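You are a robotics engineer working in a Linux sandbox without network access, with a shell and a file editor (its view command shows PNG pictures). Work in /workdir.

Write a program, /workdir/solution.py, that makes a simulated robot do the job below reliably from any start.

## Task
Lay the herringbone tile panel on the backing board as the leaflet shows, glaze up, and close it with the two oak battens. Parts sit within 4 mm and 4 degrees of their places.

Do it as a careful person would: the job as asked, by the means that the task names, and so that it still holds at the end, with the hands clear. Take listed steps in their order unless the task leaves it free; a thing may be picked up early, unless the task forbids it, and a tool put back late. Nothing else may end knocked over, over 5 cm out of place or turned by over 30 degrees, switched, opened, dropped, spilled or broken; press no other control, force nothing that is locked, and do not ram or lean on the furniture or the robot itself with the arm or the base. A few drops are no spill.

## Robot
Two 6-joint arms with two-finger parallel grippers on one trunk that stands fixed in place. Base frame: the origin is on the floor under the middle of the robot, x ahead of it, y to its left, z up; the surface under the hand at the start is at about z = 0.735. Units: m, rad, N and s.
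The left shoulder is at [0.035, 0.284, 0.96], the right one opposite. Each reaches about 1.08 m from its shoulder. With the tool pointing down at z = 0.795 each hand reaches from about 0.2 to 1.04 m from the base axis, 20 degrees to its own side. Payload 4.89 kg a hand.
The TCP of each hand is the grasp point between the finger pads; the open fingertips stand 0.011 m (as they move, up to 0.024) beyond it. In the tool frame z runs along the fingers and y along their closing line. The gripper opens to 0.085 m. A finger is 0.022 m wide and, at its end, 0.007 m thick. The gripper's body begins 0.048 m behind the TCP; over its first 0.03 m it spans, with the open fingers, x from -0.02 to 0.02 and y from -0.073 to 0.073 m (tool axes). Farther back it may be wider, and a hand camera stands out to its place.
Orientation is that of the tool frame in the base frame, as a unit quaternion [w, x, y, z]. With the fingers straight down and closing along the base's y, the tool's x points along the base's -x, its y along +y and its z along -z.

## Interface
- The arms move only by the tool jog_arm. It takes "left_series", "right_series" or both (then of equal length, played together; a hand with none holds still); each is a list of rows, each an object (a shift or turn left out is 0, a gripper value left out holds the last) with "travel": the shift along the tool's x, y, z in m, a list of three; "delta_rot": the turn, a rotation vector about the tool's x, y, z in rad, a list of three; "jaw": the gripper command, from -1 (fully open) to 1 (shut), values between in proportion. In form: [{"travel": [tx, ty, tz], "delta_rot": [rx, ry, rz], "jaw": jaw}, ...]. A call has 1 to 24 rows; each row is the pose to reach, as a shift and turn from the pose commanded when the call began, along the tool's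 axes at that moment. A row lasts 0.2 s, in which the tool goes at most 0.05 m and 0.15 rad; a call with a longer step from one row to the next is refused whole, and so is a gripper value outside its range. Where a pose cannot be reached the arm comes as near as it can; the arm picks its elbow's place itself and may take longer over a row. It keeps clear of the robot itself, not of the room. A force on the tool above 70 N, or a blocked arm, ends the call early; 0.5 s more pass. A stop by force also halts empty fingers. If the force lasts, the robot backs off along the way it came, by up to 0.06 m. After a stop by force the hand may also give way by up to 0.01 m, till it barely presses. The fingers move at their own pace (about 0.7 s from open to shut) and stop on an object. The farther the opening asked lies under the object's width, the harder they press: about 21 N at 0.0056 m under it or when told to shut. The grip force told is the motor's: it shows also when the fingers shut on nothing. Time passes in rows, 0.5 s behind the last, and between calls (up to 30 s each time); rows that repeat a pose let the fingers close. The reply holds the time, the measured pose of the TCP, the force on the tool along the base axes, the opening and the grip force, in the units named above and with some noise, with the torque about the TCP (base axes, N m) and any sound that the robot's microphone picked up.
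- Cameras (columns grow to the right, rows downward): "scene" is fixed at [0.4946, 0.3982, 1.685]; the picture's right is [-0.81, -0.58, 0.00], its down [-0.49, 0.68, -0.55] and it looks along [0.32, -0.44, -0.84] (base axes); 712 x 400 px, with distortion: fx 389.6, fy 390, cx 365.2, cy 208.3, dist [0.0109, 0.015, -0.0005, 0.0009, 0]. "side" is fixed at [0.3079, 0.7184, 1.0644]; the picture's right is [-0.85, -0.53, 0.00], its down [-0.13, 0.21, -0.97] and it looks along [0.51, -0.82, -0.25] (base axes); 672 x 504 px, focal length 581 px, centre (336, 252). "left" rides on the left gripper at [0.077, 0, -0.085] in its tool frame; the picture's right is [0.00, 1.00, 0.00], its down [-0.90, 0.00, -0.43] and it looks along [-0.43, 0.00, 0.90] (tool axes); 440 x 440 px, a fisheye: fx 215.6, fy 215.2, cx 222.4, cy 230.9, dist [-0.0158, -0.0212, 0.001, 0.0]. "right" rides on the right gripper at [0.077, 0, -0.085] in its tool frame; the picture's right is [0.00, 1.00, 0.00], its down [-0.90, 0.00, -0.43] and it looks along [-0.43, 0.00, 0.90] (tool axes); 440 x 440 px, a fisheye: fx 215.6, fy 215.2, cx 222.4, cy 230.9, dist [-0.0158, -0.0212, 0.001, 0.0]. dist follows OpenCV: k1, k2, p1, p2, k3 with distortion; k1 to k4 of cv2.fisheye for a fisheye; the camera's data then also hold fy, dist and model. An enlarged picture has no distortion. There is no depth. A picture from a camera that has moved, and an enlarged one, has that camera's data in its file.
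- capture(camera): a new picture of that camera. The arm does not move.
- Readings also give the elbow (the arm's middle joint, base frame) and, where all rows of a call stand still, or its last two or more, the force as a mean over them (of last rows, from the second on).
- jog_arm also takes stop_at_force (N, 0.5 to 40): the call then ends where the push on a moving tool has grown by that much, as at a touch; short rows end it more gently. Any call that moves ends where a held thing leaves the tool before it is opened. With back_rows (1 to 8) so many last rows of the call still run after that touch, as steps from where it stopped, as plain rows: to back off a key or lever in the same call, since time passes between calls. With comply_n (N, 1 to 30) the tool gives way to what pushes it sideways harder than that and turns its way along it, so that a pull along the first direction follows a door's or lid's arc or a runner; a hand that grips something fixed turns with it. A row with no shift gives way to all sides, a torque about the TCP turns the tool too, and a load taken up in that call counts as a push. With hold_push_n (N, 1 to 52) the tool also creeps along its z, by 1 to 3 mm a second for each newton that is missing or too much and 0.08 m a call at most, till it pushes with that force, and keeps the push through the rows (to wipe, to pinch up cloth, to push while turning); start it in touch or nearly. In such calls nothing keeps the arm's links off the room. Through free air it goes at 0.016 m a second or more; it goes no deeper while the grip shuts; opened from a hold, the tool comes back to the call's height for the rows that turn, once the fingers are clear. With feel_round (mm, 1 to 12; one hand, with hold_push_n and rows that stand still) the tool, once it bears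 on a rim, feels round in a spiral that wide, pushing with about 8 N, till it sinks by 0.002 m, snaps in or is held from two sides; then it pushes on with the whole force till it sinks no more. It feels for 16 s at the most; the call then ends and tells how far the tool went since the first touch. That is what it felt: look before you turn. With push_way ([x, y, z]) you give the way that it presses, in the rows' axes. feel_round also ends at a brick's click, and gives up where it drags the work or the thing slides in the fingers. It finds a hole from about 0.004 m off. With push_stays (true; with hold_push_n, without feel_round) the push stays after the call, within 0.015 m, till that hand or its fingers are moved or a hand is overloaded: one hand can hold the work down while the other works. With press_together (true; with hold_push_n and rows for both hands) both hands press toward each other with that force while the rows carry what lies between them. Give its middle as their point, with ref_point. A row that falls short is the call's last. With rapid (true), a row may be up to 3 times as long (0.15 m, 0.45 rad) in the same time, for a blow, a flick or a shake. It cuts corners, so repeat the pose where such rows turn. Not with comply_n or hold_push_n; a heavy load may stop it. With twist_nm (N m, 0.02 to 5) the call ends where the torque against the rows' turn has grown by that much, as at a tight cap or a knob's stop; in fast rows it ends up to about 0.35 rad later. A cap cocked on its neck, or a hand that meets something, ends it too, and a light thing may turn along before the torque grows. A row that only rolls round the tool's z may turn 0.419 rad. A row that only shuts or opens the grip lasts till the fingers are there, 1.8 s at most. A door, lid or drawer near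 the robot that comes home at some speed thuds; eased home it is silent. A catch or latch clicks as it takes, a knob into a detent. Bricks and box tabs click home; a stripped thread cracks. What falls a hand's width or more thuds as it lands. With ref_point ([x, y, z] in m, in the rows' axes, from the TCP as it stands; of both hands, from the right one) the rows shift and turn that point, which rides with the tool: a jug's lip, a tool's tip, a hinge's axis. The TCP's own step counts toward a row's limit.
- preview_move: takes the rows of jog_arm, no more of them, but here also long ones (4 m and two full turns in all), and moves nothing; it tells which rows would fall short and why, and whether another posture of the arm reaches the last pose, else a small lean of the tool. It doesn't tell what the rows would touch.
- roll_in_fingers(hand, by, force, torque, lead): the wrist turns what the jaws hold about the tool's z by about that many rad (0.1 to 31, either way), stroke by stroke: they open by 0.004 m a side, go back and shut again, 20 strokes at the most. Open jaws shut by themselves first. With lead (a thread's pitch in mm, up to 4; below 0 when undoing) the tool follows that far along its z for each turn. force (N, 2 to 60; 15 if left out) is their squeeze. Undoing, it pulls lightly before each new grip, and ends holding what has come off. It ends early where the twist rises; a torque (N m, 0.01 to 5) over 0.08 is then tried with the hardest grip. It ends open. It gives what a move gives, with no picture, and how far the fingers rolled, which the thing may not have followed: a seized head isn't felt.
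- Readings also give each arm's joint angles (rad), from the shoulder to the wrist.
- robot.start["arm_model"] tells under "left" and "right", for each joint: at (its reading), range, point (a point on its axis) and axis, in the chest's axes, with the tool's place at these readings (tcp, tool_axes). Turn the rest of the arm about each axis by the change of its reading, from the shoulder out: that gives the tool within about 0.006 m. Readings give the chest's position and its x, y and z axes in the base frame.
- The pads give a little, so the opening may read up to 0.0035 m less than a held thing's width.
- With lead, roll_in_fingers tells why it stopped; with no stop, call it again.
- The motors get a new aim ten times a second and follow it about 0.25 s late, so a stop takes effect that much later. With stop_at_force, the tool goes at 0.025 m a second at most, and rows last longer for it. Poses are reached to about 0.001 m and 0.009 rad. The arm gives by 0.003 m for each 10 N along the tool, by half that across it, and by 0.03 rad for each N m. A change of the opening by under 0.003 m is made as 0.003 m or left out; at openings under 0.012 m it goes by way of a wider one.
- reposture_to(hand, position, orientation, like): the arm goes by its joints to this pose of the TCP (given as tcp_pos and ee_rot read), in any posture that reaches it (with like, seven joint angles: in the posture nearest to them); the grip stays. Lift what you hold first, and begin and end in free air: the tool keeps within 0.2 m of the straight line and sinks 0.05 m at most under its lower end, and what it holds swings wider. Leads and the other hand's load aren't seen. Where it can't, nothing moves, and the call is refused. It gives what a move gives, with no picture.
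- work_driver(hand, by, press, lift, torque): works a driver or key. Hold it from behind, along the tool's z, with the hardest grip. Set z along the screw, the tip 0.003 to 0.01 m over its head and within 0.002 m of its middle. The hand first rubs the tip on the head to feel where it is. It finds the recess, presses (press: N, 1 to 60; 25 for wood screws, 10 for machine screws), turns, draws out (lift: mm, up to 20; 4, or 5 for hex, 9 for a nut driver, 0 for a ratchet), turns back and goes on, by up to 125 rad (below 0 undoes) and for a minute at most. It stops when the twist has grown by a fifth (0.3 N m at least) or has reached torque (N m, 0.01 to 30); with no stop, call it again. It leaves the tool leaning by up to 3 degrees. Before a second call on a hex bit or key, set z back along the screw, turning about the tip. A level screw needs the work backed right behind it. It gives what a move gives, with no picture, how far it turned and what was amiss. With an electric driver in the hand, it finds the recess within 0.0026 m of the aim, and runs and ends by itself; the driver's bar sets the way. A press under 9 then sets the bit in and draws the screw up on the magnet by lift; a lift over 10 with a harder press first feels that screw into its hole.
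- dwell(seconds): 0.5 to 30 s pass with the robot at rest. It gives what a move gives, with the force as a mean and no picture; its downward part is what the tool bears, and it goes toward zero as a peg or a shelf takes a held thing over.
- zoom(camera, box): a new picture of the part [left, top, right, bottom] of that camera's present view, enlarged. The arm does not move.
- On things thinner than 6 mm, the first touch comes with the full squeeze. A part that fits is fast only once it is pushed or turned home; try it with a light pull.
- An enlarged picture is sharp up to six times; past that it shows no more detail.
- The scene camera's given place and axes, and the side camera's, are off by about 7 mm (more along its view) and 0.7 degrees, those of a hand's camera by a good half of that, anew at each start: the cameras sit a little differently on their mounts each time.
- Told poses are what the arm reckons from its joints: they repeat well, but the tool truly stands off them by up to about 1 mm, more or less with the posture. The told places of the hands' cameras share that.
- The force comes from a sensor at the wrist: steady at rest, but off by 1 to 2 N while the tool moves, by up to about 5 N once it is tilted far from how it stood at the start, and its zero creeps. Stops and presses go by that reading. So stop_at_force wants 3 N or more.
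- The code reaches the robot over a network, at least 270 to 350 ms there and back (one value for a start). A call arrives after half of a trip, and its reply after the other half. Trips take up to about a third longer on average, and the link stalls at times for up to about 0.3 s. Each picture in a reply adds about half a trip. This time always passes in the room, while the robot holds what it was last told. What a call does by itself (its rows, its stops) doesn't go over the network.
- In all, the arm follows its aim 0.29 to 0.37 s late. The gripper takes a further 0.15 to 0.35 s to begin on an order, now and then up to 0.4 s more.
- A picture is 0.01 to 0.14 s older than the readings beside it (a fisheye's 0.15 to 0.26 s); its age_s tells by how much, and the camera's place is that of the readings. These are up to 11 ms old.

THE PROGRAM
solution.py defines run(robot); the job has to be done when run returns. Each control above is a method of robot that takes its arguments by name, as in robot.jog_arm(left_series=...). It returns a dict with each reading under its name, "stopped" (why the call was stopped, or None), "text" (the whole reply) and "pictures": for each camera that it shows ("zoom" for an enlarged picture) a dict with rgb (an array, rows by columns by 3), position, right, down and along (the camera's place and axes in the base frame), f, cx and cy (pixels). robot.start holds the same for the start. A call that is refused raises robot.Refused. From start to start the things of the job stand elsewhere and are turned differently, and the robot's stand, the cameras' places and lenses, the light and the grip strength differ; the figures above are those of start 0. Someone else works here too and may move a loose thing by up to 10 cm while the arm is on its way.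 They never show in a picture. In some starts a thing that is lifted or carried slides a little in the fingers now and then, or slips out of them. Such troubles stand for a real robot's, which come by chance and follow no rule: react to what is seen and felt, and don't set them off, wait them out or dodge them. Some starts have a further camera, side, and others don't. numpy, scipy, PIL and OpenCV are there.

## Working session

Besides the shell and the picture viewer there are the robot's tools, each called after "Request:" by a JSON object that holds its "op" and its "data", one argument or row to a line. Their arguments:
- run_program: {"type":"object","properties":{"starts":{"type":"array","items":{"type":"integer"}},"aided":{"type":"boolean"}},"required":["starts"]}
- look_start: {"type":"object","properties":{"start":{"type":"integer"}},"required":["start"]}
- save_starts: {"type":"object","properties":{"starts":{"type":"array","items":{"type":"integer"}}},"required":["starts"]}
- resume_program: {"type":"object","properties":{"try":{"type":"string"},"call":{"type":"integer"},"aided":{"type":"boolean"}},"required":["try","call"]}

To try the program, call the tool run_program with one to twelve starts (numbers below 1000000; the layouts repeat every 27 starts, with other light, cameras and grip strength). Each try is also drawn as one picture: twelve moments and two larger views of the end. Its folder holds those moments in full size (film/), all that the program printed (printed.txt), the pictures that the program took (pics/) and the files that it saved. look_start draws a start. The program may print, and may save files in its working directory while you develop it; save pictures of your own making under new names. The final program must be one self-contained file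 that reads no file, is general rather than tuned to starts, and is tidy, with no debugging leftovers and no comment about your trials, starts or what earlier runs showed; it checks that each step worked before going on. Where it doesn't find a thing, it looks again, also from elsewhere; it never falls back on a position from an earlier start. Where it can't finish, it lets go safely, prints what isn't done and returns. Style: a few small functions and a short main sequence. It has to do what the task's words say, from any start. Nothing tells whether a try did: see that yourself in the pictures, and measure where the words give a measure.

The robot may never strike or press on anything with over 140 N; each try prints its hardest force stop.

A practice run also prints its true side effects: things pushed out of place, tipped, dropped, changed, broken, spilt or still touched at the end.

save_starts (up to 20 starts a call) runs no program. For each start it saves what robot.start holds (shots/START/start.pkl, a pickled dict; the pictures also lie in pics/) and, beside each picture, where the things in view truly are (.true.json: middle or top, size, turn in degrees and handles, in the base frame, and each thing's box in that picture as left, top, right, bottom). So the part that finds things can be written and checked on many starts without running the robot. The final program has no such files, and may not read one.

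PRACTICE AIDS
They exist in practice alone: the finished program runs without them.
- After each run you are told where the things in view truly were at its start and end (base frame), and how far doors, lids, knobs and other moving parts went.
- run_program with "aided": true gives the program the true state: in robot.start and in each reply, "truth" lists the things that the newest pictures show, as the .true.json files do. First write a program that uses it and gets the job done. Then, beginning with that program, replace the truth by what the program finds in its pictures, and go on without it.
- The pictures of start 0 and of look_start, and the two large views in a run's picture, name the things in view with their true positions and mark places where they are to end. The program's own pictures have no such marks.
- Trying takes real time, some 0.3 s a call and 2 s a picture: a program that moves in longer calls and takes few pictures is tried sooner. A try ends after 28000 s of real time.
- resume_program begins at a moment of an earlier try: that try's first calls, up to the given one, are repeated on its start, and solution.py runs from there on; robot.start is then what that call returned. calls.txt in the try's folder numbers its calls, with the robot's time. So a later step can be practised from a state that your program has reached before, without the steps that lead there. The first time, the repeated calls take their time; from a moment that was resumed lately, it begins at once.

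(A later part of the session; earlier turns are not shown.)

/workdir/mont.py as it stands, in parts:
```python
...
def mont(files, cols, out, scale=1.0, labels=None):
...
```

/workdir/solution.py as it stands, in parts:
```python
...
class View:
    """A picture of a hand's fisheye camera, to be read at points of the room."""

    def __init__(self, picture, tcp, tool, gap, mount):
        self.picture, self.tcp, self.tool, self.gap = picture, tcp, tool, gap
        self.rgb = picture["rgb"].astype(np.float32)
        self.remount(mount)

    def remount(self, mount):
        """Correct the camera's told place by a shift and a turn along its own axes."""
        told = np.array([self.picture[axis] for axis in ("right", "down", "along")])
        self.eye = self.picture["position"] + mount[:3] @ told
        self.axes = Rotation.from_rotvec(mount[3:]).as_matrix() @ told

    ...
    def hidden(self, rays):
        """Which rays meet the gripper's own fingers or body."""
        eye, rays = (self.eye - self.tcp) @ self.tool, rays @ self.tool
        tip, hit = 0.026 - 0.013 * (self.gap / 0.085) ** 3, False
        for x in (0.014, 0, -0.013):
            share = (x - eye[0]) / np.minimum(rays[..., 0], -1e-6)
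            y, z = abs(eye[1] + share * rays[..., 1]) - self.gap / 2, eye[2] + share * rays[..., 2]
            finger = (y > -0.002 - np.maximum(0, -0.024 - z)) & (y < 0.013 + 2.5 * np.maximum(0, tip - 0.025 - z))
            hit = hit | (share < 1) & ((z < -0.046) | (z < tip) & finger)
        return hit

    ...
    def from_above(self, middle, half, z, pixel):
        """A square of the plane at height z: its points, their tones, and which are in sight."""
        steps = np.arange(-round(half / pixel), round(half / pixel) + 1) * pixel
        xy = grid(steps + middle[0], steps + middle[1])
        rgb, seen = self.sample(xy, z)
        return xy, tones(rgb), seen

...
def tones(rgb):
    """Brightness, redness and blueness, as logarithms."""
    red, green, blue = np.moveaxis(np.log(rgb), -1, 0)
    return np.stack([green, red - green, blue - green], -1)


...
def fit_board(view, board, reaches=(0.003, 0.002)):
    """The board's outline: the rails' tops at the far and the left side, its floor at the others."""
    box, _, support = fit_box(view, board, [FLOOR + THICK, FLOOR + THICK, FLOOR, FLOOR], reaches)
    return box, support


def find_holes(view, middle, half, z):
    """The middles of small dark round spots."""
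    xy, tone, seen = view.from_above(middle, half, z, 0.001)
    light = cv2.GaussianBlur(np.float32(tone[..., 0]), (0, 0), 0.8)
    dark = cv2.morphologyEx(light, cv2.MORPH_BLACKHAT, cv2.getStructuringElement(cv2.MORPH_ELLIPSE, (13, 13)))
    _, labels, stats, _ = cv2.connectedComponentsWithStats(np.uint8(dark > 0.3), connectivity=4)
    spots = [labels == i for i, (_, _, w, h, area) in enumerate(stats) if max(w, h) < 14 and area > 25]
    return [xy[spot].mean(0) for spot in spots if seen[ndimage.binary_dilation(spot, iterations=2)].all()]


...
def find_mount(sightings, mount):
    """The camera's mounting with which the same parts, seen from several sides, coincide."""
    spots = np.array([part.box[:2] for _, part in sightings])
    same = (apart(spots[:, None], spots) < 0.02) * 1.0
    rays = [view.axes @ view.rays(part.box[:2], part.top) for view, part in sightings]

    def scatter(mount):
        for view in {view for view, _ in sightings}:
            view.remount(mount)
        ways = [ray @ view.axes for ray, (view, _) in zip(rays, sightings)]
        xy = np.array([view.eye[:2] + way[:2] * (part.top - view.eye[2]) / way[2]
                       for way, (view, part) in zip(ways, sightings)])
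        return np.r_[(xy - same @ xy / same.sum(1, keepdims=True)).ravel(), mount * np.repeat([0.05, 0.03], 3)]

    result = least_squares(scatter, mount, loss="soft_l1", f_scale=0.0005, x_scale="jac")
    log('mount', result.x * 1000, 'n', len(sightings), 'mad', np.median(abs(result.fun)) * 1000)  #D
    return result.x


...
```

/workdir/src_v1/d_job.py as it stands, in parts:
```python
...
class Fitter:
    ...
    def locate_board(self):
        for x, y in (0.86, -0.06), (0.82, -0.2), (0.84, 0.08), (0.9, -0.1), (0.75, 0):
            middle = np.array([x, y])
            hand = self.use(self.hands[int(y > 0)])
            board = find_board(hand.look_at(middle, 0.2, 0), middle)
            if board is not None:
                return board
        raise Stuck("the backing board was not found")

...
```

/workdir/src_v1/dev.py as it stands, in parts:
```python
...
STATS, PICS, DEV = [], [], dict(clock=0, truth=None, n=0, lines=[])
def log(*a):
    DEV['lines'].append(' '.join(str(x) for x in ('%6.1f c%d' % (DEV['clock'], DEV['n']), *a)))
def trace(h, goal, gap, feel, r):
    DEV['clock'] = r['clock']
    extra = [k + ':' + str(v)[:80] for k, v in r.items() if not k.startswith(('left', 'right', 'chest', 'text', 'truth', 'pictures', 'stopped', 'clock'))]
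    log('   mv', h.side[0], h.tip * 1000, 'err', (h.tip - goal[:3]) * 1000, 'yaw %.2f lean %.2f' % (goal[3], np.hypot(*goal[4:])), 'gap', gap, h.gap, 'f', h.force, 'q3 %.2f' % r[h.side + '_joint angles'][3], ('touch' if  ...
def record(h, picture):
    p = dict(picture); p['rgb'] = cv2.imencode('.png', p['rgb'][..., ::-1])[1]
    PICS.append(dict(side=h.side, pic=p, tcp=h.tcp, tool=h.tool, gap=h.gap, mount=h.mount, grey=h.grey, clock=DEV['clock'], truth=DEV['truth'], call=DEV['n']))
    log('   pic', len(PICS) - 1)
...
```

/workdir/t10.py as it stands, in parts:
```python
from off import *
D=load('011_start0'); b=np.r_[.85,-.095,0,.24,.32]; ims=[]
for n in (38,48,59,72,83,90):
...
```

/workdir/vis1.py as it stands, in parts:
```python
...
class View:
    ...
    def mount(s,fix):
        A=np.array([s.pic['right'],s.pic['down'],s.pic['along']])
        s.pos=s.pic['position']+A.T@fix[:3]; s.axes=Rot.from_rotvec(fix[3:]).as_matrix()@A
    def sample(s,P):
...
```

```bash
cd /workdir
cat > src/a_geometry.py <<'EOF'
"""Lays the herringbone tile panel on its backing board and closes it with the two oak battens.

Each tile is gripped from above, set down just beside its place, where the fingers have room,
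and slid home with a fingertip. The battens go onto their pegs last.

The ground that a thing covers is a box: (x, y, yaw, length, width).
A hand's height is that of its fingertips.
"""
from collections import Counter
from dataclasses import dataclass, replace

import cv2
import numpy as np
from scipy import ndimage
from scipy.optimize import least_squares
from scipy.spatial import Delaunay
from scipy.spatial.transform import Rotation

TABLE, FLOOR, THICK = 0.735, 0.749, 0.018  # table top; board's floor; tiles, rails and battens
PANEL = FLOOR + THICK
TRAVEL = PANEL + 0.020  # a hand's height at which what it holds clears the panel
DEEP, SHALLOW = 0.002, 0.009  # fingertips above the underside of a gripped part
CELL, JOINT, RAIL, PEG = 0.040, 0.0008, 0.020, 0.0085
TILE_SIZES = [(cells * CELL - JOINT, CELL - JOINT) for cells in (3, 2, 1)]
HOLE_SPANS = {0.200: 0.140, 0.300: 0.210}  # by the batten's length
SLAB = np.array([0, 0, 0, 0.240, 0.320])
LEAFLET = np.array([0.240, 0, 0, 0.200, 0.560])  # the ground behind the board that is kept clear of
NORMALS = np.array([[1.0, 0], [0, 1], [-1, 0], [0, -1]])

# The leaflet's steps 2 to 7: colour, first column and row from the rails' corner, columns, rows.
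PATTERN = [
    ("cream", 0, 0, 1, 1), ("green", 1, 0, 3, 1), ("green", 0, 1, 3, 1),
    ("green", 0, 2, 2, 1), ("green", 0, 3, 1, 1), ("cream", 0, 4, 1, 1),
    ("cream", 1, 3, 1, 2), ("cream", 2, 2, 1, 3), ("cream", 3, 1, 1, 3),
    ("cream", 4, 0, 1, 3), ("cream", 5, 0, 1, 2), ("cream", 6, 0, 1, 1),
    ("green", 6, 1, 1, 1), ("green", 5, 2, 2, 1), ("green", 4, 3, 3, 1),
    ("green", 3, 4, 3, 1), ("cream", 6, 4, 1, 1),
]

# Views of one side of the table: ahead of and beside the board's middle, distance, the hand's yaw.
SURVEY = [(-0.06, 0.05, 0.16, 0), (-0.19, 0.08, 0.16, 0), (-0.13, 0.33, 0.16, 0),
          (0.03, 0.33, 0.16, 0), (0.17, 0.35, 0.16, 0),
          (-0.03, 0.30, 0.11, 1.6), (-0.07, 0.28, 0.11, 2.6), (-0.05, 0.30, 0.11, -1.6)]

# How far a part is likely to be from where it is expected: along, across, yaw, up, pitch, roll.
LYING = np.array([0.005, 0.005, 0.05, 0, 0, 0])
RESTING = np.array([0.003, 0.003, 0.002, 0, 0, 0])
HELD = np.array([0.004, 0.0004, 0.004, 0.0025, 0.08, 0])
FALLEN = np.array([0.005, 0.005, 0.07, 0.004, 0.2, 0.2])


class Mishap(Exception):
    """A step did not go as planned; the robot looks again and tries anew."""


class Stuck(Exception):
    """The job cannot be finished."""


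@dataclass(eq=False)
class Part:
    """A tile or batten, or the place for one; base is the height of its underside's middle."""
    colour: str
    box: np.ndarray
    base: float = FLOOR
    tilt: tuple = (0.0, 0.0)

    @property
    def kind(self):
        return self.colour, round(self.box[3] * 100)

    @property
    def top(self):
        return self.base + THICK

    @property
    def flat(self):
        return self.base in (TABLE, FLOOR)

    @property
    def period(self):
        return np.pi / 2 if self.box[3] == self.box[4] else np.pi

    def frame(self):
        """The middle and the axes of its top."""
        axes = Rotation.from_euler("ZYX", [self.box[2], *self.tilt]).as_matrix()
        return np.r_[self.box[:2], self.top], axes

    def points(self, xy):
        middle, axes = self.frame()
        return middle + xy @ axes[:, :2].T

    def moved(self, by):
        box = np.r_[to_world(self.box, by[:3]), self.box[3:]]
        return Part(self.colour, box, self.base + by[3], tuple(self.tilt + by[4:]))


# ---------------------------------------------------------------- geometry

def turn(angle):
    return np.array([[np.cos(angle), -np.sin(angle)], [np.sin(angle), np.cos(angle)]])


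def wrap(angle, period):
    return (angle + period / 2) % period - period / 2


def apart(a, b):
    return np.hypot(a[..., 0] - b[..., 0], a[..., 1] - b[..., 1])


def to_world(frame, things):
    """Points or boxes given in a box's own frame, in the frame that this box is given in."""
    out = np.array(things, float)
    out[..., :2] = frame[:2] + out[..., :2] @ turn(frame[2]).T
    out[..., 2:3] += frame[2]
    return out


def to_local(frame, things):
    out = np.array(things, float)
    out[..., :2] = (out[..., :2] - frame[:2]) @ turn(frame[2])
    out[..., 2:3] -= frame[2]
    return out


def corners(box):
    return to_world(box, np.array([[1, 1], [-1, 1], [-1, -1], [1, -1]]) * box[3:] / 2)


def boxes(xy, yaw=0.0, length=0.0, width=0.0):
    return np.stack(np.broadcast_arrays(xy[..., 0], xy[..., 1], yaw, length, width), -1)


def grid(xs, ys):
    return np.stack(np.meshgrid(xs, ys), -1)


def clearance(these, others):
    """How far each of these boxes stays from the nearest of the others; below 0 they overlap."""
    def beyond_sides(a, b):
        x, y, yaw, length, width = np.moveaxis(a, -1, 0)
        bx, by, b_yaw, b_length, b_width = np.moveaxis(b, -1, 0)
        cos, sin = abs(np.cos(b_yaw - yaw)), abs(np.sin(b_yaw - yaw))
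        ahead = abs((bx - x) * np.cos(yaw) + (by - y) * np.sin(yaw))
        aside = abs((by - y) * np.cos(yaw) - (bx - x) * np.sin(yaw))
        return np.maximum(ahead - (length + b_length * cos + b_width * sin) / 2,
                          aside - (width + b_length * sin + b_width * cos) / 2)

    a, b = np.asarray(these)[..., None, :], np.reshape(others, (-1, 5))
    return np.maximum(beyond_sides(a, b), beyond_sides(b, a)).min(-1, initial=1)


def with_fingers(box):
    """The ground that the fingers cover when they hold a box by its middle."""
    return boxes(box, box[..., 2], 0.022, box[..., 4] + 0.014)


def on_board(left, far, across, deep, joint=0.0):
    """The box, in the board's frame, that starts so far from the left and the far rail."""
    middle = CORNER - [far + deep / 2, left + across / 2]
    length, width = max(across, deep) - joint, min(across, deep) - joint
    return boxes(middle, np.pi / 2 * (across > deep), length, width)


CORNER = SLAB[3:] / 2 - RAIL
RAILS = [on_board(-RAIL, -RAIL, SLAB[4], RAIL), on_board(-RAIL, -RAIL, RAIL, SLAB[3])]
TILE_PLACES = [Part(colour, on_board(*CELL * np.array(cells), JOINT)) for colour, *cells in PATTERN]
BATTEN_PLACES = [Part("oak", on_board(0.28, 0, RAIL, 0.2)), Part("oak", on_board(0, 0.2, 0.3, RAIL))]
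PLACES = TILE_PLACES + BATTEN_PLACES
PEGS = [to_world(place.box, [end * HOLE_SPANS[place.box[3]] / 2, 0, 0, PEG, PEG])
        for place in BATTEN_PLACES for end in (-1, 1)]

EOF
cat > src/b_vision.py <<'EOF'

# ---------------------------------------------------------------- vision

class View:
    """A picture of a hand's fisheye camera, to be read at points of the room."""

    def __init__(self, picture, tcp, tool, gap, mount):
        self.picture, self.tcp, self.tool, self.gap = picture, tcp, tool, gap
        self.rgb = picture["rgb"].astype(np.float32)
        self.remount(mount)

    def remount(self, mount):
        """Correct the camera's told place by a shift and a turn along its own axes."""
        told = np.array([self.picture[axis] for axis in ("right", "down", "along")])
        self.eye = self.picture["position"] + mount[:3] @ told
        self.axes = Rotation.from_rotvec(mount[3:]).as_matrix() @ told

    def hidden(self, rays):
        """Which rays meet the gripper's own fingers or body."""
        eye, rays = (self.eye - self.tcp) @ self.tool, rays @ self.tool
        tip, hit = 0.026 - 0.013 * (self.gap / 0.085) ** 3, False
        for x in 0.014, 0, -0.013:
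            share = (x - eye[0]) / np.minimum(rays[..., 0], -1e-6)
            y, z = abs(eye[1] + share * rays[..., 1]) - self.gap / 2, eye[2] + share * rays[..., 2]
            inner = -0.002 - np.maximum(0, -0.024 - z)
            outer = 0.013 + 2.5 * np.maximum(0, tip - 0.025 - z)
            hit = hit | (share < 1) & ((z < -0.046) | (z < tip) & (y > inner) & (y < outer))
        return hit

    def sample(self, points):
        """The colours of a grid of points, and which of them are in sight."""
        pic, rays = self.picture, points - self.eye
        right, down, along = np.moveaxis(rays @ self.axes.T, -1, 0)
        radius = np.hypot(right, down) + 1e-9
        angle = np.arctan2(radius, along)
        gain = angle * np.polyval([*pic["dist"][::-1], 1], angle ** 2) / radius
        u, v = pic["f"] * gain * right + pic["cx"] - 0.5, pic["fy"] * gain * down + pic["cy"] - 0.5
        seen = (angle < 1.02) & (np.minimum(u, v) > 2) & (np.maximum(u, v) < len(self.rgb) - 3)
        rgb = cv2.remap(self.rgb, np.float32(u), np.float32(v), cv2.INTER_CUBIC)
        return np.maximum(rgb, 5), seen & ~self.hidden(rays)

    def from_above(self, middle, half, z, pixel):
        """A square of the plane at height z: its points, their tones, and which are in sight."""
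        steps = np.arange(-round(half / pixel), round(half / pixel) + 1) * pixel
        xy = grid(steps + middle[0], steps + middle[1])
        rgb, seen = self.sample(np.dstack([xy, np.full(xy.shape[:2], z)]))
        return xy, tones(rgb), seen

    def face(self, part, rim=0.005):
        """The tones that are in sight on a part's top, and their share of it."""
        xs, ys = (np.arange(rim - side / 2, side / 2 - rim, 0.002) for side in part.box[3:])
        rgb, seen = self.sample(part.points(grid(xs, ys)))
        return tones(rgb)[seen], seen.mean()


def tones(rgb):
    """Brightness, redness and blueness, as logarithms."""
    red, green, blue = np.moveaxis(np.log(rgb), -1, 0)
    return np.stack([green, red - green, blue - green], -1)


def outline_score(lines, w, h):
    """How clearly an upright box, 2 w by 2 h pixels, shows all its sides round each pixel."""
    upright, level = cv2.blur(lines.clip(0), (1, 2 * h - 3)), cv2.blur((-lines).clip(0), (2 * w - 3, 1))
    sides = [np.roll(upright, w, 1), np.roll(upright, -w, 1), np.roll(level, h, 0), np.roll(level, -h, 0)]
    return 0.7 * np.minimum.reduce(sides) + 0.075 * sum(sides)


def find_outlines(view, middle, half, z, sizes, least, pixel=0.0015):
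    """Boxes of the given sizes that show an edge on all four sides."""
    xy, tone, seen = view.from_above(middle, half + np.hypot(*sizes[0]) / 2, z, pixel)
    image, n = np.float32(tone * [1, 2, 2]), len(xy)
    seen = cv2.erode(np.uint8(seen), np.ones((3, 3)))
    best, yaws = np.zeros((2, len(sizes), n, n), np.float32)
    for degrees in range(0, 90, 3):
        spin = cv2.getRotationMatrix2D(((n - 1) / 2, (n - 1) / 2), degrees, 1)
        turned = cv2.warpAffine(image, spin, (n, n))
        dx = np.linalg.norm(cv2.blur(cv2.Sobel(turned, -1, 1, 0), (1, 5)), axis=-1)
        dy = np.linalg.norm(cv2.blur(cv2.Sobel(turned, -1, 0, 1), (5, 1)), axis=-1)
        lines = np.tanh(dx - dy) * cv2.warpAffine(seen, spin, (n, n), flags=cv2.INTER_NEAREST)
        for i, size in enumerate(sizes):
            for quarter in range(len(set(size))):
                score = outline_score(lines, *(round(side / 2 / pixel) for side in np.roll(size, quarter)))
                score = cv2.warpAffine(score, spin, (n, n), flags=cv2.WARP_INVERSE_MAP | cv2.INTER_LINEAR)
                better = score > best[i]
                best[i][better], yaws[i][better] = score[better], np.radians(degrees + 90 * quarter)
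    peaks = (best == ndimage.maximum_filter(best, (1, 11, 11))) & (best > least) & (apart(xy, middle) < half)
    return [boxes(xy[row, column], yaws[i, row, column], *sizes[i]) for i, row, column in np.argwhere(peaks)]


def find_holes(view, middle, half, z):
    """The middles of small dark round spots."""
    xy, tone, seen = view.from_above(middle, half, z, 0.001)
    light = cv2.GaussianBlur(np.float32(tone[..., 0]), (0, 0), 0.8)
    dark = cv2.morphologyEx(light, cv2.MORPH_BLACKHAT, cv2.getStructuringElement(cv2.MORPH_ELLIPSE, (13, 13)))
    _, labels, stats, _ = cv2.connectedComponentsWithStats(np.uint8(dark > 0.3), connectivity=4)
    spots = [labels == i for i, (_, _, w, h, area) in enumerate(stats) if max(w, h) < 14 and area > 25]
    return [xy[spot].mean(0) for spot in spots if seen[ndimage.binary_dilation(spot, iterations=2)].all()]


def guess_parts(view, middle, half, base, least=0.3):
    """What may be tiles, by their outlines, or battens, by their holes."""
    outlines = find_outlines(view, middle, half, base + THICK, TILE_SIZES, least)
    holes = find_holes(view, middle, half + 0.1, base + THICK)
    tiles = [Part(colour, box, base) for box in outlines for colour in ("green", "cream")]
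    return tiles + [Part("oak", boxes((a + b) / 2, np.arctan2(*(b - a)[::-1]), length, RAIL), base)
                    for i, a in enumerate(holes) for b in holes[:i]
                    for length, span in HOLE_SPANS.items() if abs(apart(a, b) - span) < 0.04 * span]


def edge_rays(view, part, side, below, reach):
    """Rays to the innermost clear edge near one side of a part, and how many were sought."""
    span = part.box[4 - side % 2] / 2 - 0.003 - min(reach / 2, 0.003)
    count = int(np.clip(span / 0.004, 5, 20))
    outward = part.box[3 + side % 2] / 2 + np.arange(-reach - 0.003, reach + 0.003, 0.00025)
    strip = grid(outward, np.linspace(-span, span, 5 * count)) @ turn(side * np.pi / 2).T
    points = part.points(strip) - [0, 0, below]
    points, rgb, seen = (a.reshape(count, 5, *a.shape[1:]).mean(1) for a in (points, *view.sample(points)))
    change = ndimage.gaussian_filter1d(rgb, 2, axis=1, order=1)
    change = np.linalg.norm(2.5 * change - 1.5 * change.mean(-1, keepdims=True), axis=-1)
    edges = []
    for line, strength, clear in zip(points, change, seen == 1):
        inner = (strength * clear)[11:-11]
        peaks = (inner > strength[10:-12]) & (inner >= strength[12:-10]) & (inner > max(inner.max() / 2, 2.5))
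        at = peaks.argmax() + 11
        if peaks.any() and clear[at - 8:at + 8].all():
            before, peak, after = strength[at - 1:at + 2]
            between = (before - after) / (2 * (before + after) - 4 * peak)
            edges.append(line[at] + between * (line[at + 1] - line[at]))
    return np.reshape(edges, (-1, 3)) - view.eye, count


def fit(view, part, likely, reaches, below=np.zeros(4)):
    """A part moved onto its edges, and the share of each side that lies on an edge."""
    def misfit(change):
        middle, axes = part.moved(change * likely).frame()
        eye, ways = (view.eye - middle) @ axes, rays @ axes
        xy = eye[:2] - ways[:, :2] * ((eye[2] + below[sides]) / ways[:, 2])[:, None]
        return (xy * NORMALS[sides]).sum(1) - part.box[3 + sides % 2] / 2

    change = np.zeros(6)
    for reach in reaches:
        moved = part.moved(change * likely)
        edges, counts = zip(*(edge_rays(view, moved, side, below[side], reach) for side in range(4)))
        rays, sides = np.concatenate(edges), np.repeat(range(4), [len(edge) for edge in edges])
        weights = rays[:, 2] ** 2 / (rays ** 2).sum(1) / max(0.0004, reach / 8)
        change = least_squares(lambda change: np.r_[weights * misfit(change), 0.3 * change],
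                               change, bounds=(-4, 4), loss="cauchy", ftol=1e-4).x
    return part.moved(change * likely), np.bincount(sides[abs(misfit(change)) < 0.0013], minlength=4) / counts


def both_ways(support):
    """The support of the better side, along the axis that has less of it."""
    return min(support[::2].max(), support[1::2].max())


def colours_of(view, part, grey):
    """What a part's top may be made of; in a glare, both glazes look alike."""
    tone, share = view.face(part)
    if share < 0.6:
        return []
    (dull, green, _), (_, red, _), (bright, reddest, _) = np.percentile(tone - grey, [5, 50, 95], axis=0)
    looks = {"green": green < -0.05 and reddest < 0.03,
             "cream": green > -0.14 and reddest < 0.1 and dull > 0.05 and bright - dull < 0.3,
             "oak": red > 0.08 and dull < 0.15}
    return [colour for colour in looks if looks[colour]]


def confirm(view, guesses, grey, likely=LYING, reaches=(0.004, 0.002)):
    """The guesses that have the right colour and fit their edges, the clearest first."""
    found = []
    for guess in guesses:
        if guess.colour in colours_of(view, replace(guess, box=guess.box * [1, 1, 1, 0.85, 0.85]), grey):
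            part, support = fit(view, guess, likely, reaches)
            judged = support[1::2] if part.colour == "oak" else support
            if judged.min() > 0.35 and judged.mean() > 0.7 and colours_of(view, part, grey) == [part.colour]:
                found.append((support.mean(), part))
    return [part for _, part in sorted(found, key=lambda pair: -pair[0])]


def fit_board(view, board, likely=RESTING, reaches=(0.004, 0.002)):
    """The board's outline: the rails' tops at the far and the left side, its floor at the others."""
    part, support = fit(view, Part("board", board), likely, reaches, np.array([0, 0, THICK, THICK]))
    return part.box, support


def find_board(view, middle, laid):
    """The board, told by the shape of its bare floor, which is bluer than all round it."""
    xy, tone, seen = view.from_above(middle, 0.4, FLOOR, 0.004)
    light, _, blue = np.moveaxis(tone - np.median(tone[seen], 0), -1, 0)
    blue, steps, guesses = (blue * (light > -0.8)).clip(-0.3, 0.3), np.arange(-52, 53) * 0.004, []
    for yaw in np.arange(-0.8, 0.81, 0.04):
        spots = boxes(grid(steps, steps) @ turn(yaw))
        bare = (clearance(spots, SLAB) < 0) & (clearance(spots, RAILS + [place.box for place in laid]) > 0)
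        rim = ndimage.binary_dilation(bare, iterations=4) & ~bare
        inside, outside = (cv2.filter2D(seen * blue, -1, area / area.sum())
                           / cv2.filter2D(seen * 1.0, -1, area / area.sum()).clip(0.6) for area in (bare, rim))
        score = (inside - outside) * (apart(xy, middle) < 0.2)
        guesses.append((score.max(), boxes(xy.reshape(-1, 2)[score.argmax()], yaw, *SLAB[3:])))
    board, support = fit_board(view, max(guesses, key=lambda pair: pair[0])[1], LYING, (0.012, 0.008, 0.004, 0.002))
    log('find_board', board[:3] * 1000, support, max(g[0] for g in guesses))  #D
    return board if both_ways(support) > 0.5 and np.sort(support)[1] > 0.25 else None


def find_mount(sightings, mount):
    """The camera's mounting with which the same parts, seen from several sides, coincide."""
    spots = np.array([part.box[:2] for _, part in sightings]).reshape(-1, 2)
    same = (apart(spots[:, None], spots) < 0.02) * 1.0
    rays = [view.axes @ (part.frame()[0] - view.eye) for view, part in sightings]

    def scatter(mount):
        for view in {view for view, _ in sightings}:
            view.remount(mount)
        ways = [ray @ view.axes for ray, (view, _) in zip(rays, sightings)]
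        xy = np.reshape([view.eye[:2] + way[:2] * (part.top - view.eye[2]) / way[2]
                         for way, (view, part) in zip(ways, sightings)], (-1, 2))
        means = same @ xy / same.sum(1, keepdims=True)
        return np.r_[(xy - means).ravel(), mount * np.repeat([0.05, 0.03], 3)]

    log('mount n', len(sightings))  #D
    return least_squares(scatter, mount, loss="soft_l1", f_scale=0.0005, x_scale="jac").x

EOF
cat > src/c_hand.py <<'EOF'

# ---------------------------------------------------------------- the arms

class Hand:
    """One arm. A pose is the fingertips' position, the yaw, and a lean about x and y."""
    TIP, OPEN = 0.024, 0.085

    def __init__(self, robot, side):
        self.robot, self.side = robot, side
        self.base = np.array(robot.start["arm_model"][side]["point"][0][:2])
        self.sign = np.sign(self.base[1])
        self.mount, self.grey, self.lane = np.zeros(6), np.zeros(3), np.inf
        self.held, self.hold, self.aim = None, DEEP, np.zeros(6)
        self.read(robot.start)
        self.aim = self.pose

    def read(self, reply):
        self.gap, self.tcp = reply[self.side + "_finger_gap"], np.array(reply[self.side + "_tcp_pos"])
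        self.tool = Rotation.from_quat(np.roll(reply[self.side + "_ee_rot"], -1)).as_matrix()
        lean = np.cross(self.tool[:, 2], [0, 0, 1]) / np.sinc(np.arccos(min(1, -self.tool[2, 2])) / np.pi)
        x, y, _ = Rotation.from_rotvec(-lean).apply(-self.tool[:, 0])
        yaw = self.aim[3] + wrap(np.arctan2(y, x) - self.aim[3], 2 * np.pi)
        self.pose = np.r_[self.tcp + self.TIP * self.tool[:, 2], yaw, lean[:2]]

    def reaches(self, xy, z=TRAVEL, lean=0.0, back=0.0, spare=0.0):
        """Whether the fingertips get to `back` before a point, leaning outward, with a bent elbow."""
        tool = 0.266 + back
        ahead = np.sqrt(np.maximum((apart(xy, self.base) - tool * np.sin(lean)) ** 2 - 0.134 ** 2, 0))
        above = z + tool * np.cos(lean) - 0.96
        return np.hypot(ahead - 0.1 * np.cos(lean), above - 0.1 * np.sin(lean)) < 0.80 - spare

    def least_lean(self, xy, z, back=0.0):
        leans = np.r_[0, np.arange(0.1, 0.79, 0.02)]
        fits = self.reaches(xy, z, leans, back)
        return leans[fits.argmax() if fits.any() else -1]

    def bearing(self, xy):
        return np.arctan2(xy[1] - self.base[1], xy[0] - self.base[0])

    def stance(self, xy, z, yaw=None, lean=0.0, back=0.0):
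        """The pose that points the fingers at a point from `back` away."""
        outward = turn(self.bearing(xy))[:, 0]
        return np.r_[xy[:2] - back * np.sin(lean) * outward, z + back * np.cos(lean),
                     self.bearing(xy) if yaw is None else yaw, lean * outward[1], -lean * outward[0]]

    def tool_frame(self, pose):
        spin = Rotation.from_rotvec([*pose[4:], 0]) * Rotation.from_rotvec([0, 0, pose[3]])
        axes = spin.as_matrix() * [-1, 1, -1]
        return pose[:3] - self.TIP * axes[:, 2], axes

    def move(self, goal, gap=None, step=0.04, feel=None):
        """Go straight to a pose. Returns whether something stopped the hand on the way."""
        way = goal - self.aim
        count = int(max(np.linalg.norm(way[:3]) / step, (abs(way[3]) + np.hypot(*way[4:])) / 0.14)) + 1
        path = self.aim + np.linspace(0, 1, count + 1)[1:, None] * way
        options = {"stop_at_force": feel} if feel else {}
        for leg in np.split(path, range(24, count, 24)):
            origin, axes = self.tool_frame(self.aim)
            rows = [{"travel": ((tcp - origin) @ axes).tolist(),
                     "delta_rot": Rotation.from_matrix(axes.T @ tool).as_rotvec().tolist()}
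                    for tcp, tool in map(self.tool_frame, leg)]
            if gap is not None:
                rows[0]["jaw"] = 1 - 2 * min(gap / self.OPEN, 1)
            reply = self.robot.jog_arm(**{self.side + "_series": rows}, **options)
            self.read(reply)
            trace(self, leg[-1], gap, feel, reply)  #D
            self.aim = self.pose if reply["stopped"] else leg[-1]
            if self.held and self.gap < self.held.box[4] - 0.006:
                self.held = None
                raise Mishap("the part slipped out of the fingers")
            if reply["stopped"]:
                return True
        return False

    def to_height(self, z, **options):
        return self.move(np.r_[self.aim[:2], z, self.aim[3:]], **options)

    def lower(self, z, expected, feel=4):
        """Go down gently to z or to a touch. Returns whether the hand got as low as expected."""
        for _ in range(2):
            self.to_height(z, step=0.0025, feel=feel)
            if self.pose[2] < expected:
                return True
        return False

    def rise(self, z=TRAVEL):
        if self.aim[2] < z - 0.004:
            self.to_height(z)

    def grip(self, gap):
        self.move(self.aim, gap)

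    def travel(self, goal, gap=None):
        """Go to a pose above the parts, keeping to the lane in front of the leaflet."""
        self.rise()
        near, far = sorted([self.aim, goal], key=lambda pose: pose[0])
        roundabout = far[0] > self.lane + 0.08 and abs(near[1] - far[1]) > 0.06
        for stop in [np.r_[min(near[0], self.lane), far[1:]]] * int(roundabout) + [goal] * 3:
            if self.move(stop, gap):
                raise Mishap("the hand was stopped on its way")
            miss = self.pose - stop
            self.aim = stop + 0.6 * miss
            if stop is goal and abs(miss[:3]).max() < 0.0015 and abs(miss[3:]).max() < 0.01:
                break
        if gap is not None and abs(self.gap - gap) > 0.002:
            self.grip(gap)

    def look(self):
        """A picture; the sides of a held part count as in sight."""
        picture = self.robot.capture(camera=self.side)["pictures"][self.side]
        record(self, picture)  #D
        return View(picture, self.tcp, self.tool, self.gap + (0.014 if self.held else 0), self.mount)

    def look_at(self, xy, back, yaw=None):
        """A picture of a point on the table, with the open fingers `back` away from it."""
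        z = TABLE + THICK
        self.travel(self.stance(xy, z, yaw, self.least_lean(xy, z, back), back), self.OPEN)
        return self.look()

    def park(self):
        pose = np.array([0.5, 0.48 * self.sign, 0.95, 0, 0, 0])
        if apart(self.aim, pose) > 0.01:
            self.rise(TRAVEL + 0.04)
            self.travel(pose)

EOF
cat > off.py <<'EOF'
import pickle, sys, glob, time, numpy as np, cv2
from mont import mont
src=''.join(open(f).read() for f in sorted(glob.glob('/workdir/src/[a-e]_*.py'))+['/workdir/src/dev.py'])
import types; S=types.ModuleType('S'); sys.modules['S']=S; exec(compile(src,'S','exec'),S.__dict__)
globals().update({k:v for k,v in S.__dict__.items() if not k.startswith('__')})
def load(run):
    return pickle.load(open(f'/workdir/runs/{run}/data.pkl','rb'))
def view(p,mount=None,wide=0):
    q=dict(p['pic']); q['rgb']=cv2.imdecode(q['rgb'],1)[...,::-1]
    return View(q,p['tcp'],p['tool'],p['gap']+wide,p['mount'] if mount is None else mount)
def raw(p): return cv2.imdecode(p['pic']['rgb'],1)
def tparts(T):
    return [Part(t['name'].split()[1],np.r_[t['centre'][:2],np.radians(t['yaw']),round(t['size'][0]/.04)*.04-.0008,.0392],round(t['centre'][2]-.009,3)) for t in T if 'tile' in t['name']]
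def draw(v,mid,half,z,res,bxs=(),labels=None,gain=1.):
    steps=np.arange(-round(half/res),round(half/res)+1)*res
    xy=np.stack(np.meshgrid(mid[0]-steps,mid[1]-steps,indexing='ij'),-1); rgb,ok=v.sample(np.dstack([xy,np.full(xy.shape[:2],z)]))
    im=np.clip(rgb*gain*(0.6+0.4*ok[...,None])+~ok[...,None]*[40,0,0],0,255).astype(np.uint8)[...,::-1].copy()
    for i,b in enumerate(bxs):
        P=((xy[0,0]-corners(b))/res)[:,::-1]
        cv2.polylines(im,[np.int32(P*16)],True,(255,0,0),1,cv2.LINE_AA,4)
        if labels: cv2.putText(im,str(labels[i]),tuple(np.int32(P.mean(0)-[8,-4]).tolist()),0,.45,(0,0,255))
    return im
def lines(run): return open(f'/workdir/runs/{run}/log.txt').read().split('\n')
def pics_before(run,word):
    L=lines(run); n=None; out=[]
    for l in L:
        if '   pic' in l: n=int(l.split()[-1])
        if word in l: out.append((n,l))
    return out
EOF
mv src/d_job.py /tmp/d_job_old.py
cat > t11.py <<'EOF'
from off import *
for s in range(9):
    D=load(f'010_start{s}'); p=D['pics'][0]; t=time.time()
    b=find_board(view(p),np.r_[.86,-.06],[]); print(s,b is not None,DEV['lines'][-1],'%.1f'%(time.time()-t))
for run in '011_start0','011_start1':
    D=load(run); k=0
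    L=lines(run); n=None
    for l in L:
        if ' PLACE ' in l:
            k=int(l.split()[3])
            if n and k: b=find_board(view(D['pics'][n]),np.r_[.86,-.06],TILE_PLACES[:k]); print(run,k,b is not None,DEV['lines'][-1])
        if '   pic' in l: n=int(l.split()[-1])
    for n,l in pics_before(run,' held '):
        p=D['pics'][n]; v=view(p,wide=.014); tip=p['tcp']+.024*p['tool'][:,2]; yaw=np.arctan2(-p['tool'][1,0],-p['tool'][0,0])
        kind=[x for x in L[:L.index(l)] if 'CARRY' in x][-1].split("', ")[1].split(')')[0]
        g=Part('x',boxes(tip,yaw,int(kind)*.02-.0008,.0392),tip[2]-.002); q,s=fit(v,g,HELD,(.01,.004,.002))
        print(n,kind,to_local(g.box,q.box)[:3]*1000,'rise %.1f pitch %.3f'%((q.base-g.base)*1000,q.tilt[0]),s)
EOF
python t11.py
```

```text
0 False    0.0 c0 find_board [848.2 -88.8  -1.4] [0.  0.1 1.  0.8] 0.20551584642759108 0.7
1 False    0.0 c0 find_board [844.6  50.9   1.9] [0.2 0.1 1.  1. ] 0.1846483658182818 0.6
2 False    0.0 c0 find_board [853.3 -45.    2.8] [0.  0.  1.  0.9] 0.18464468503848208 0.6
3 False    0.0 c0 find_board [852.5 -95.    1.6] [0.  0.1 1.  0.8] 0.20671993786011877 0.6
4 False    0.0 c0 find_board [844.4 -47.3  -1.3] [0.  0.  1.  0.9] 0.18812004294728735 0.6
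5 True    0.0 c0 find_board [848.1 -42.8  -1. ] [0.7 0.8 1.  0.9] 0.20390843108362783 0.6
6 False    0.0 c0 find_board [850.3 -42.3   5.1] [0.  0.7 1.  0.1] 0.17205523943902132 0.6
7 True    0.0 c0 find_board [852.6  59.6   0.9] [0.  0.8 1.  1. ] 0.17584922459160218 0.7
8 False    0.0 c0 find_board [ 851.  -140.6   -2.1] [0.  0.7 1.  0.1] 0.18114563967060754 0.5
011_start0 1 False    0.0 c0 find_board [849.9 -94.6   1.2] [0.1 0.9 0.4 0. ] 0.20304245073305704
011_start0 2 False    0.0 c0 find_board [851.4 -94.7   4.7] [0.3 0.3 0.4 0.5] 0.1984235378798229
011_start0 3 True    0.0 c0 find_board [850.8 -93.8  -0.1] [0.1 0.9 0.6 0.4] 0.19872102549488443
011_start0 4 False    0.0 c0 find_board [849.9 -94.8   1.7] [0.1 0.8 0.9 0. ] 0.1633392509828296
011_start0 5 True    0.0 c0 find_board [851.  -94.6   2. ] [0.  0.8 0.8 0.3] 0.18415407128929093
011_start0 6 True    0.0 c0 find_board [850.8 -94.4   2.7] [0.  0.8 0.9 0.6] 0.18105367873856412
011_start0 7 True    0.0 c0 find_board [850.7 -94.3   1.3] [0.  0.7 1.  0.9] 0.1799711854409624
011_start0 8 True    0.0 c0 find_board [851.  -94.4   1.6] [0.  0.6 1.  0.9] 0.1721724117942338
011_start0 9 False    0.0 c0 find_board [851.1 -93.7   1. ] [0.1 0.2 0.9 0.8] 0.165808961746493
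011_start0 10 True    0.0 c0 find_board [851.1 -94.2   0.1] [0.2 0.8 0.9 0.9] 0.1570115272302603
011_start0 11 True    0.0 c0 find_board [851.2 -94.3  -0.3] [0.2 0.8 0.9 0.9] 0.14986195485922876
011_start0 12 False    0.0 c0 find_board [851.5 -94.4  -1.3] [0.3 0.6 0.3 0.9] 0.14561923552516887
30 2 [1.5 0.9 0.6] rise 1.0 pitch -0.300 [0.8 1.  1.  1. ]
35 6 [-1.  -0.8 -5.4] rise -0.3 pitch -0.002 [0.4 0.9 1.  0.7]
40 6 [-1.5  1.6 -4.7] rise 0.7 pitch 0.003 [0.4 0.8 1.  0.8]
45 4 [-0.2 -0.   1.2] rise -1.3 pitch -0.005 [1. 1. 1. 1.]
51 2 [ 0.8  0.2 -1.5] rise 0.5 pitch -0.276 [1. 1. 1. 1.]
52 2 [ 0.8  0.1 -4.9] rise 0.2 pitch -0.271 [1. 1. 1. 1.]
53 2 [ 0.5 -0.2 -4.9] rise 0.4 pitch -0.285 [1. 1. 1. 1.]
57 2 [ 1.9  1.6 -1.9] rise -1.5 pitch -0.011 [0.2 1.  1.  0.8]
61 2 [2.5 0.5 1.7] rise -3.1 pitch -0.047 [1. 1. 1. 1.]
62 2 [2.  1.3 2. ] rise -2.9 pitch -0.047 [1. 1. 1. 1.]
69 4 [ 2.4  1.6 -0.1] rise 0.2 pitch -0.012 [1. 1. 1. 1.]
73 6 [ 0.4  1.4 -2.5] rise -0.2 pitch -0.002 [0.2 0.8 1.  0.8]
79 6 [-0.8  1.  -2.9] rise 0.1 pitch -0.010 [0.4 0.8 1.  0.8]
85 6 [-0.8  0.1  1.3] rise -0.7 pitch -0.012 [0.6 0.9 1.  0.9]
87 6 [-0.3  1.2 -4.6] rise 0.3 pitch -0.003 [0.6 0.8 1.  0.8]
92 4 [-3.1  1.6 -6.1] rise -1.9 pitch -0.015 [1. 1. 1. 1.]
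98 2 [-2.1  1.4 -0.2] rise 0.5 pitch -0.044 [1. 1. 1. 1.]
011_start1 1 False    0.0 c0 find_board [851.5  55.    0.2] [0.3 0.9 0.5 0.2] 0.21156879537413537
011_start1 2 True    0.0 c0 find_board [851.7  54.6   2.3] [0.1 0.6 0.6 0.7] 0.19907216840726577
011_start1 3 True    0.0 c0 find_board [851.1  54.6   1. ] [0.1 0.9 0.9 0.5] 0.18570967559164184
011_start1 4 False    0.0 c0 find_board [850.2  54.7   0.8] [0.  0.9 0.9 0.1] 0.16529209390899607
011_start1 5 False    0.0 c0 find_board [850.1  55.3   0.4] [0.  0.9 1.  0.2] 0.13742496400042178
30 2 [ 0.  -0.4 -1.2] rise -1.0 pitch -0.045 [1. 1. 1. 1.]
37 6 [-1.   1.1  6.6] rise -1.1 pitch -0.003 [0.6 0.8 1.  0.8]
45 6 [-1.3 -0.7  0.1] rise 0.4 pitch 0.020 [0.  0.8 1.  0.8]
50 4 [-0.3  0.8 -3.2] rise 1.3 pitch -0.003 [1. 1. 1. 1.]
54 2 [ 1.2  0.3 -1.8] rise 0.6 pitch -0.320 [1.  1.  1.  0.8]
55 2 [ 1.3 -0.2 -1.7] rise 0.3 pitch -0.319 [1.  1.  1.  0.8]
56 2 [ 1.5 -0.  -1.8] rise 0.7 pitch -0.320 [1.  1.  1.  0.8]
61 2 [-0.6  0.9  0.5] rise -0.4 pitch -0.005 [1.  0.8 1.  0.4]
63 2 [ 4.5  0.1 -1.7] rise 0.8 pitch -0.219 [1.  1.  1.  0.8]
69 2 [-0.5  0.1 -1.9] rise -1.3 pitch -0.028 [1. 1. 1. 1.]
71 2 [-0.6 -0.2  3.8] rise -1.1 pitch -0.050 [1. 1. 1. 1.]
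72 2 [-0.9 -0.4  2.6] rise -1.0 pitch -0.052 [1. 1. 1. 1.]
73 2 [-1.2 -0.3  3. ] rise -0.9 pitch -0.050 [1. 1. 1. 1.]
78 2 [ 0.7 -0.8 -1. ] rise -0.3 pitch -0.040 [1. 1. 1. 1.]
80 2 [-0.5 -0.   2.9] rise 0.1 pitch -0.054 [1. 1. 1. 1.]
81 2 [-0.3 -0.2  2.5] rise 0.7 pitch -0.053 [1. 1. 1. 1.]
82 2 [-0.7 -0.1  0.9] rise 0.6 pitch -0.052 [1. 1. 1. 1.]
88 2 [-2.6 -0.1 -4.1] rise -0.3 pitch -0.042 [1. 1. 1. 1.]
89 2 [-3.1 -0.2 -3.1] rise -0.7 pitch -0.042 [1. 1. 1. 1.]
90 2 [-3.3 -0.1 -2.6] rise -0.5 pitch -0.043 [1. 1. 1. 1.]
```

```bash
cd /workdir; cat > t12.py <<'EOF'
from off import *
ims=[]
for run,n in ('010_start2',0),('010_start6',0),('011_start0',33),('011_start0',90):
    D=load(run); p=D['pics'][n]; v=view(p); find_board(v,np.r_[.86,-.06],[] if n<90 else TILE_PLACES[:10])
    b=np.r_[np.array(DEV['lines'][-1].split('[')[1].split(']')[0].split(),float)/1000,.24,.32]
    res=.0005; half=.2; im=draw(v,b,half,.767,res)
    for side,z in enumerate([0,0,THICK,THICK]):
        r,_=edge_rays(v,Part('b',b),side,z,.004); xy=v.eye[:2]+r[:,:2]*((.767-v.eye[2])/r[:,2])[:,None]
        for q in xy: cv2.circle(im,tuple(np.int32((b[:2]+half-q)[::-1]/res).tolist()),2,(0,0,255),-1)
    ims.append(im[100:-100])
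mont(ims,2,'v/a.png')
EOF
python t12.py
```

```text
(no output)
```

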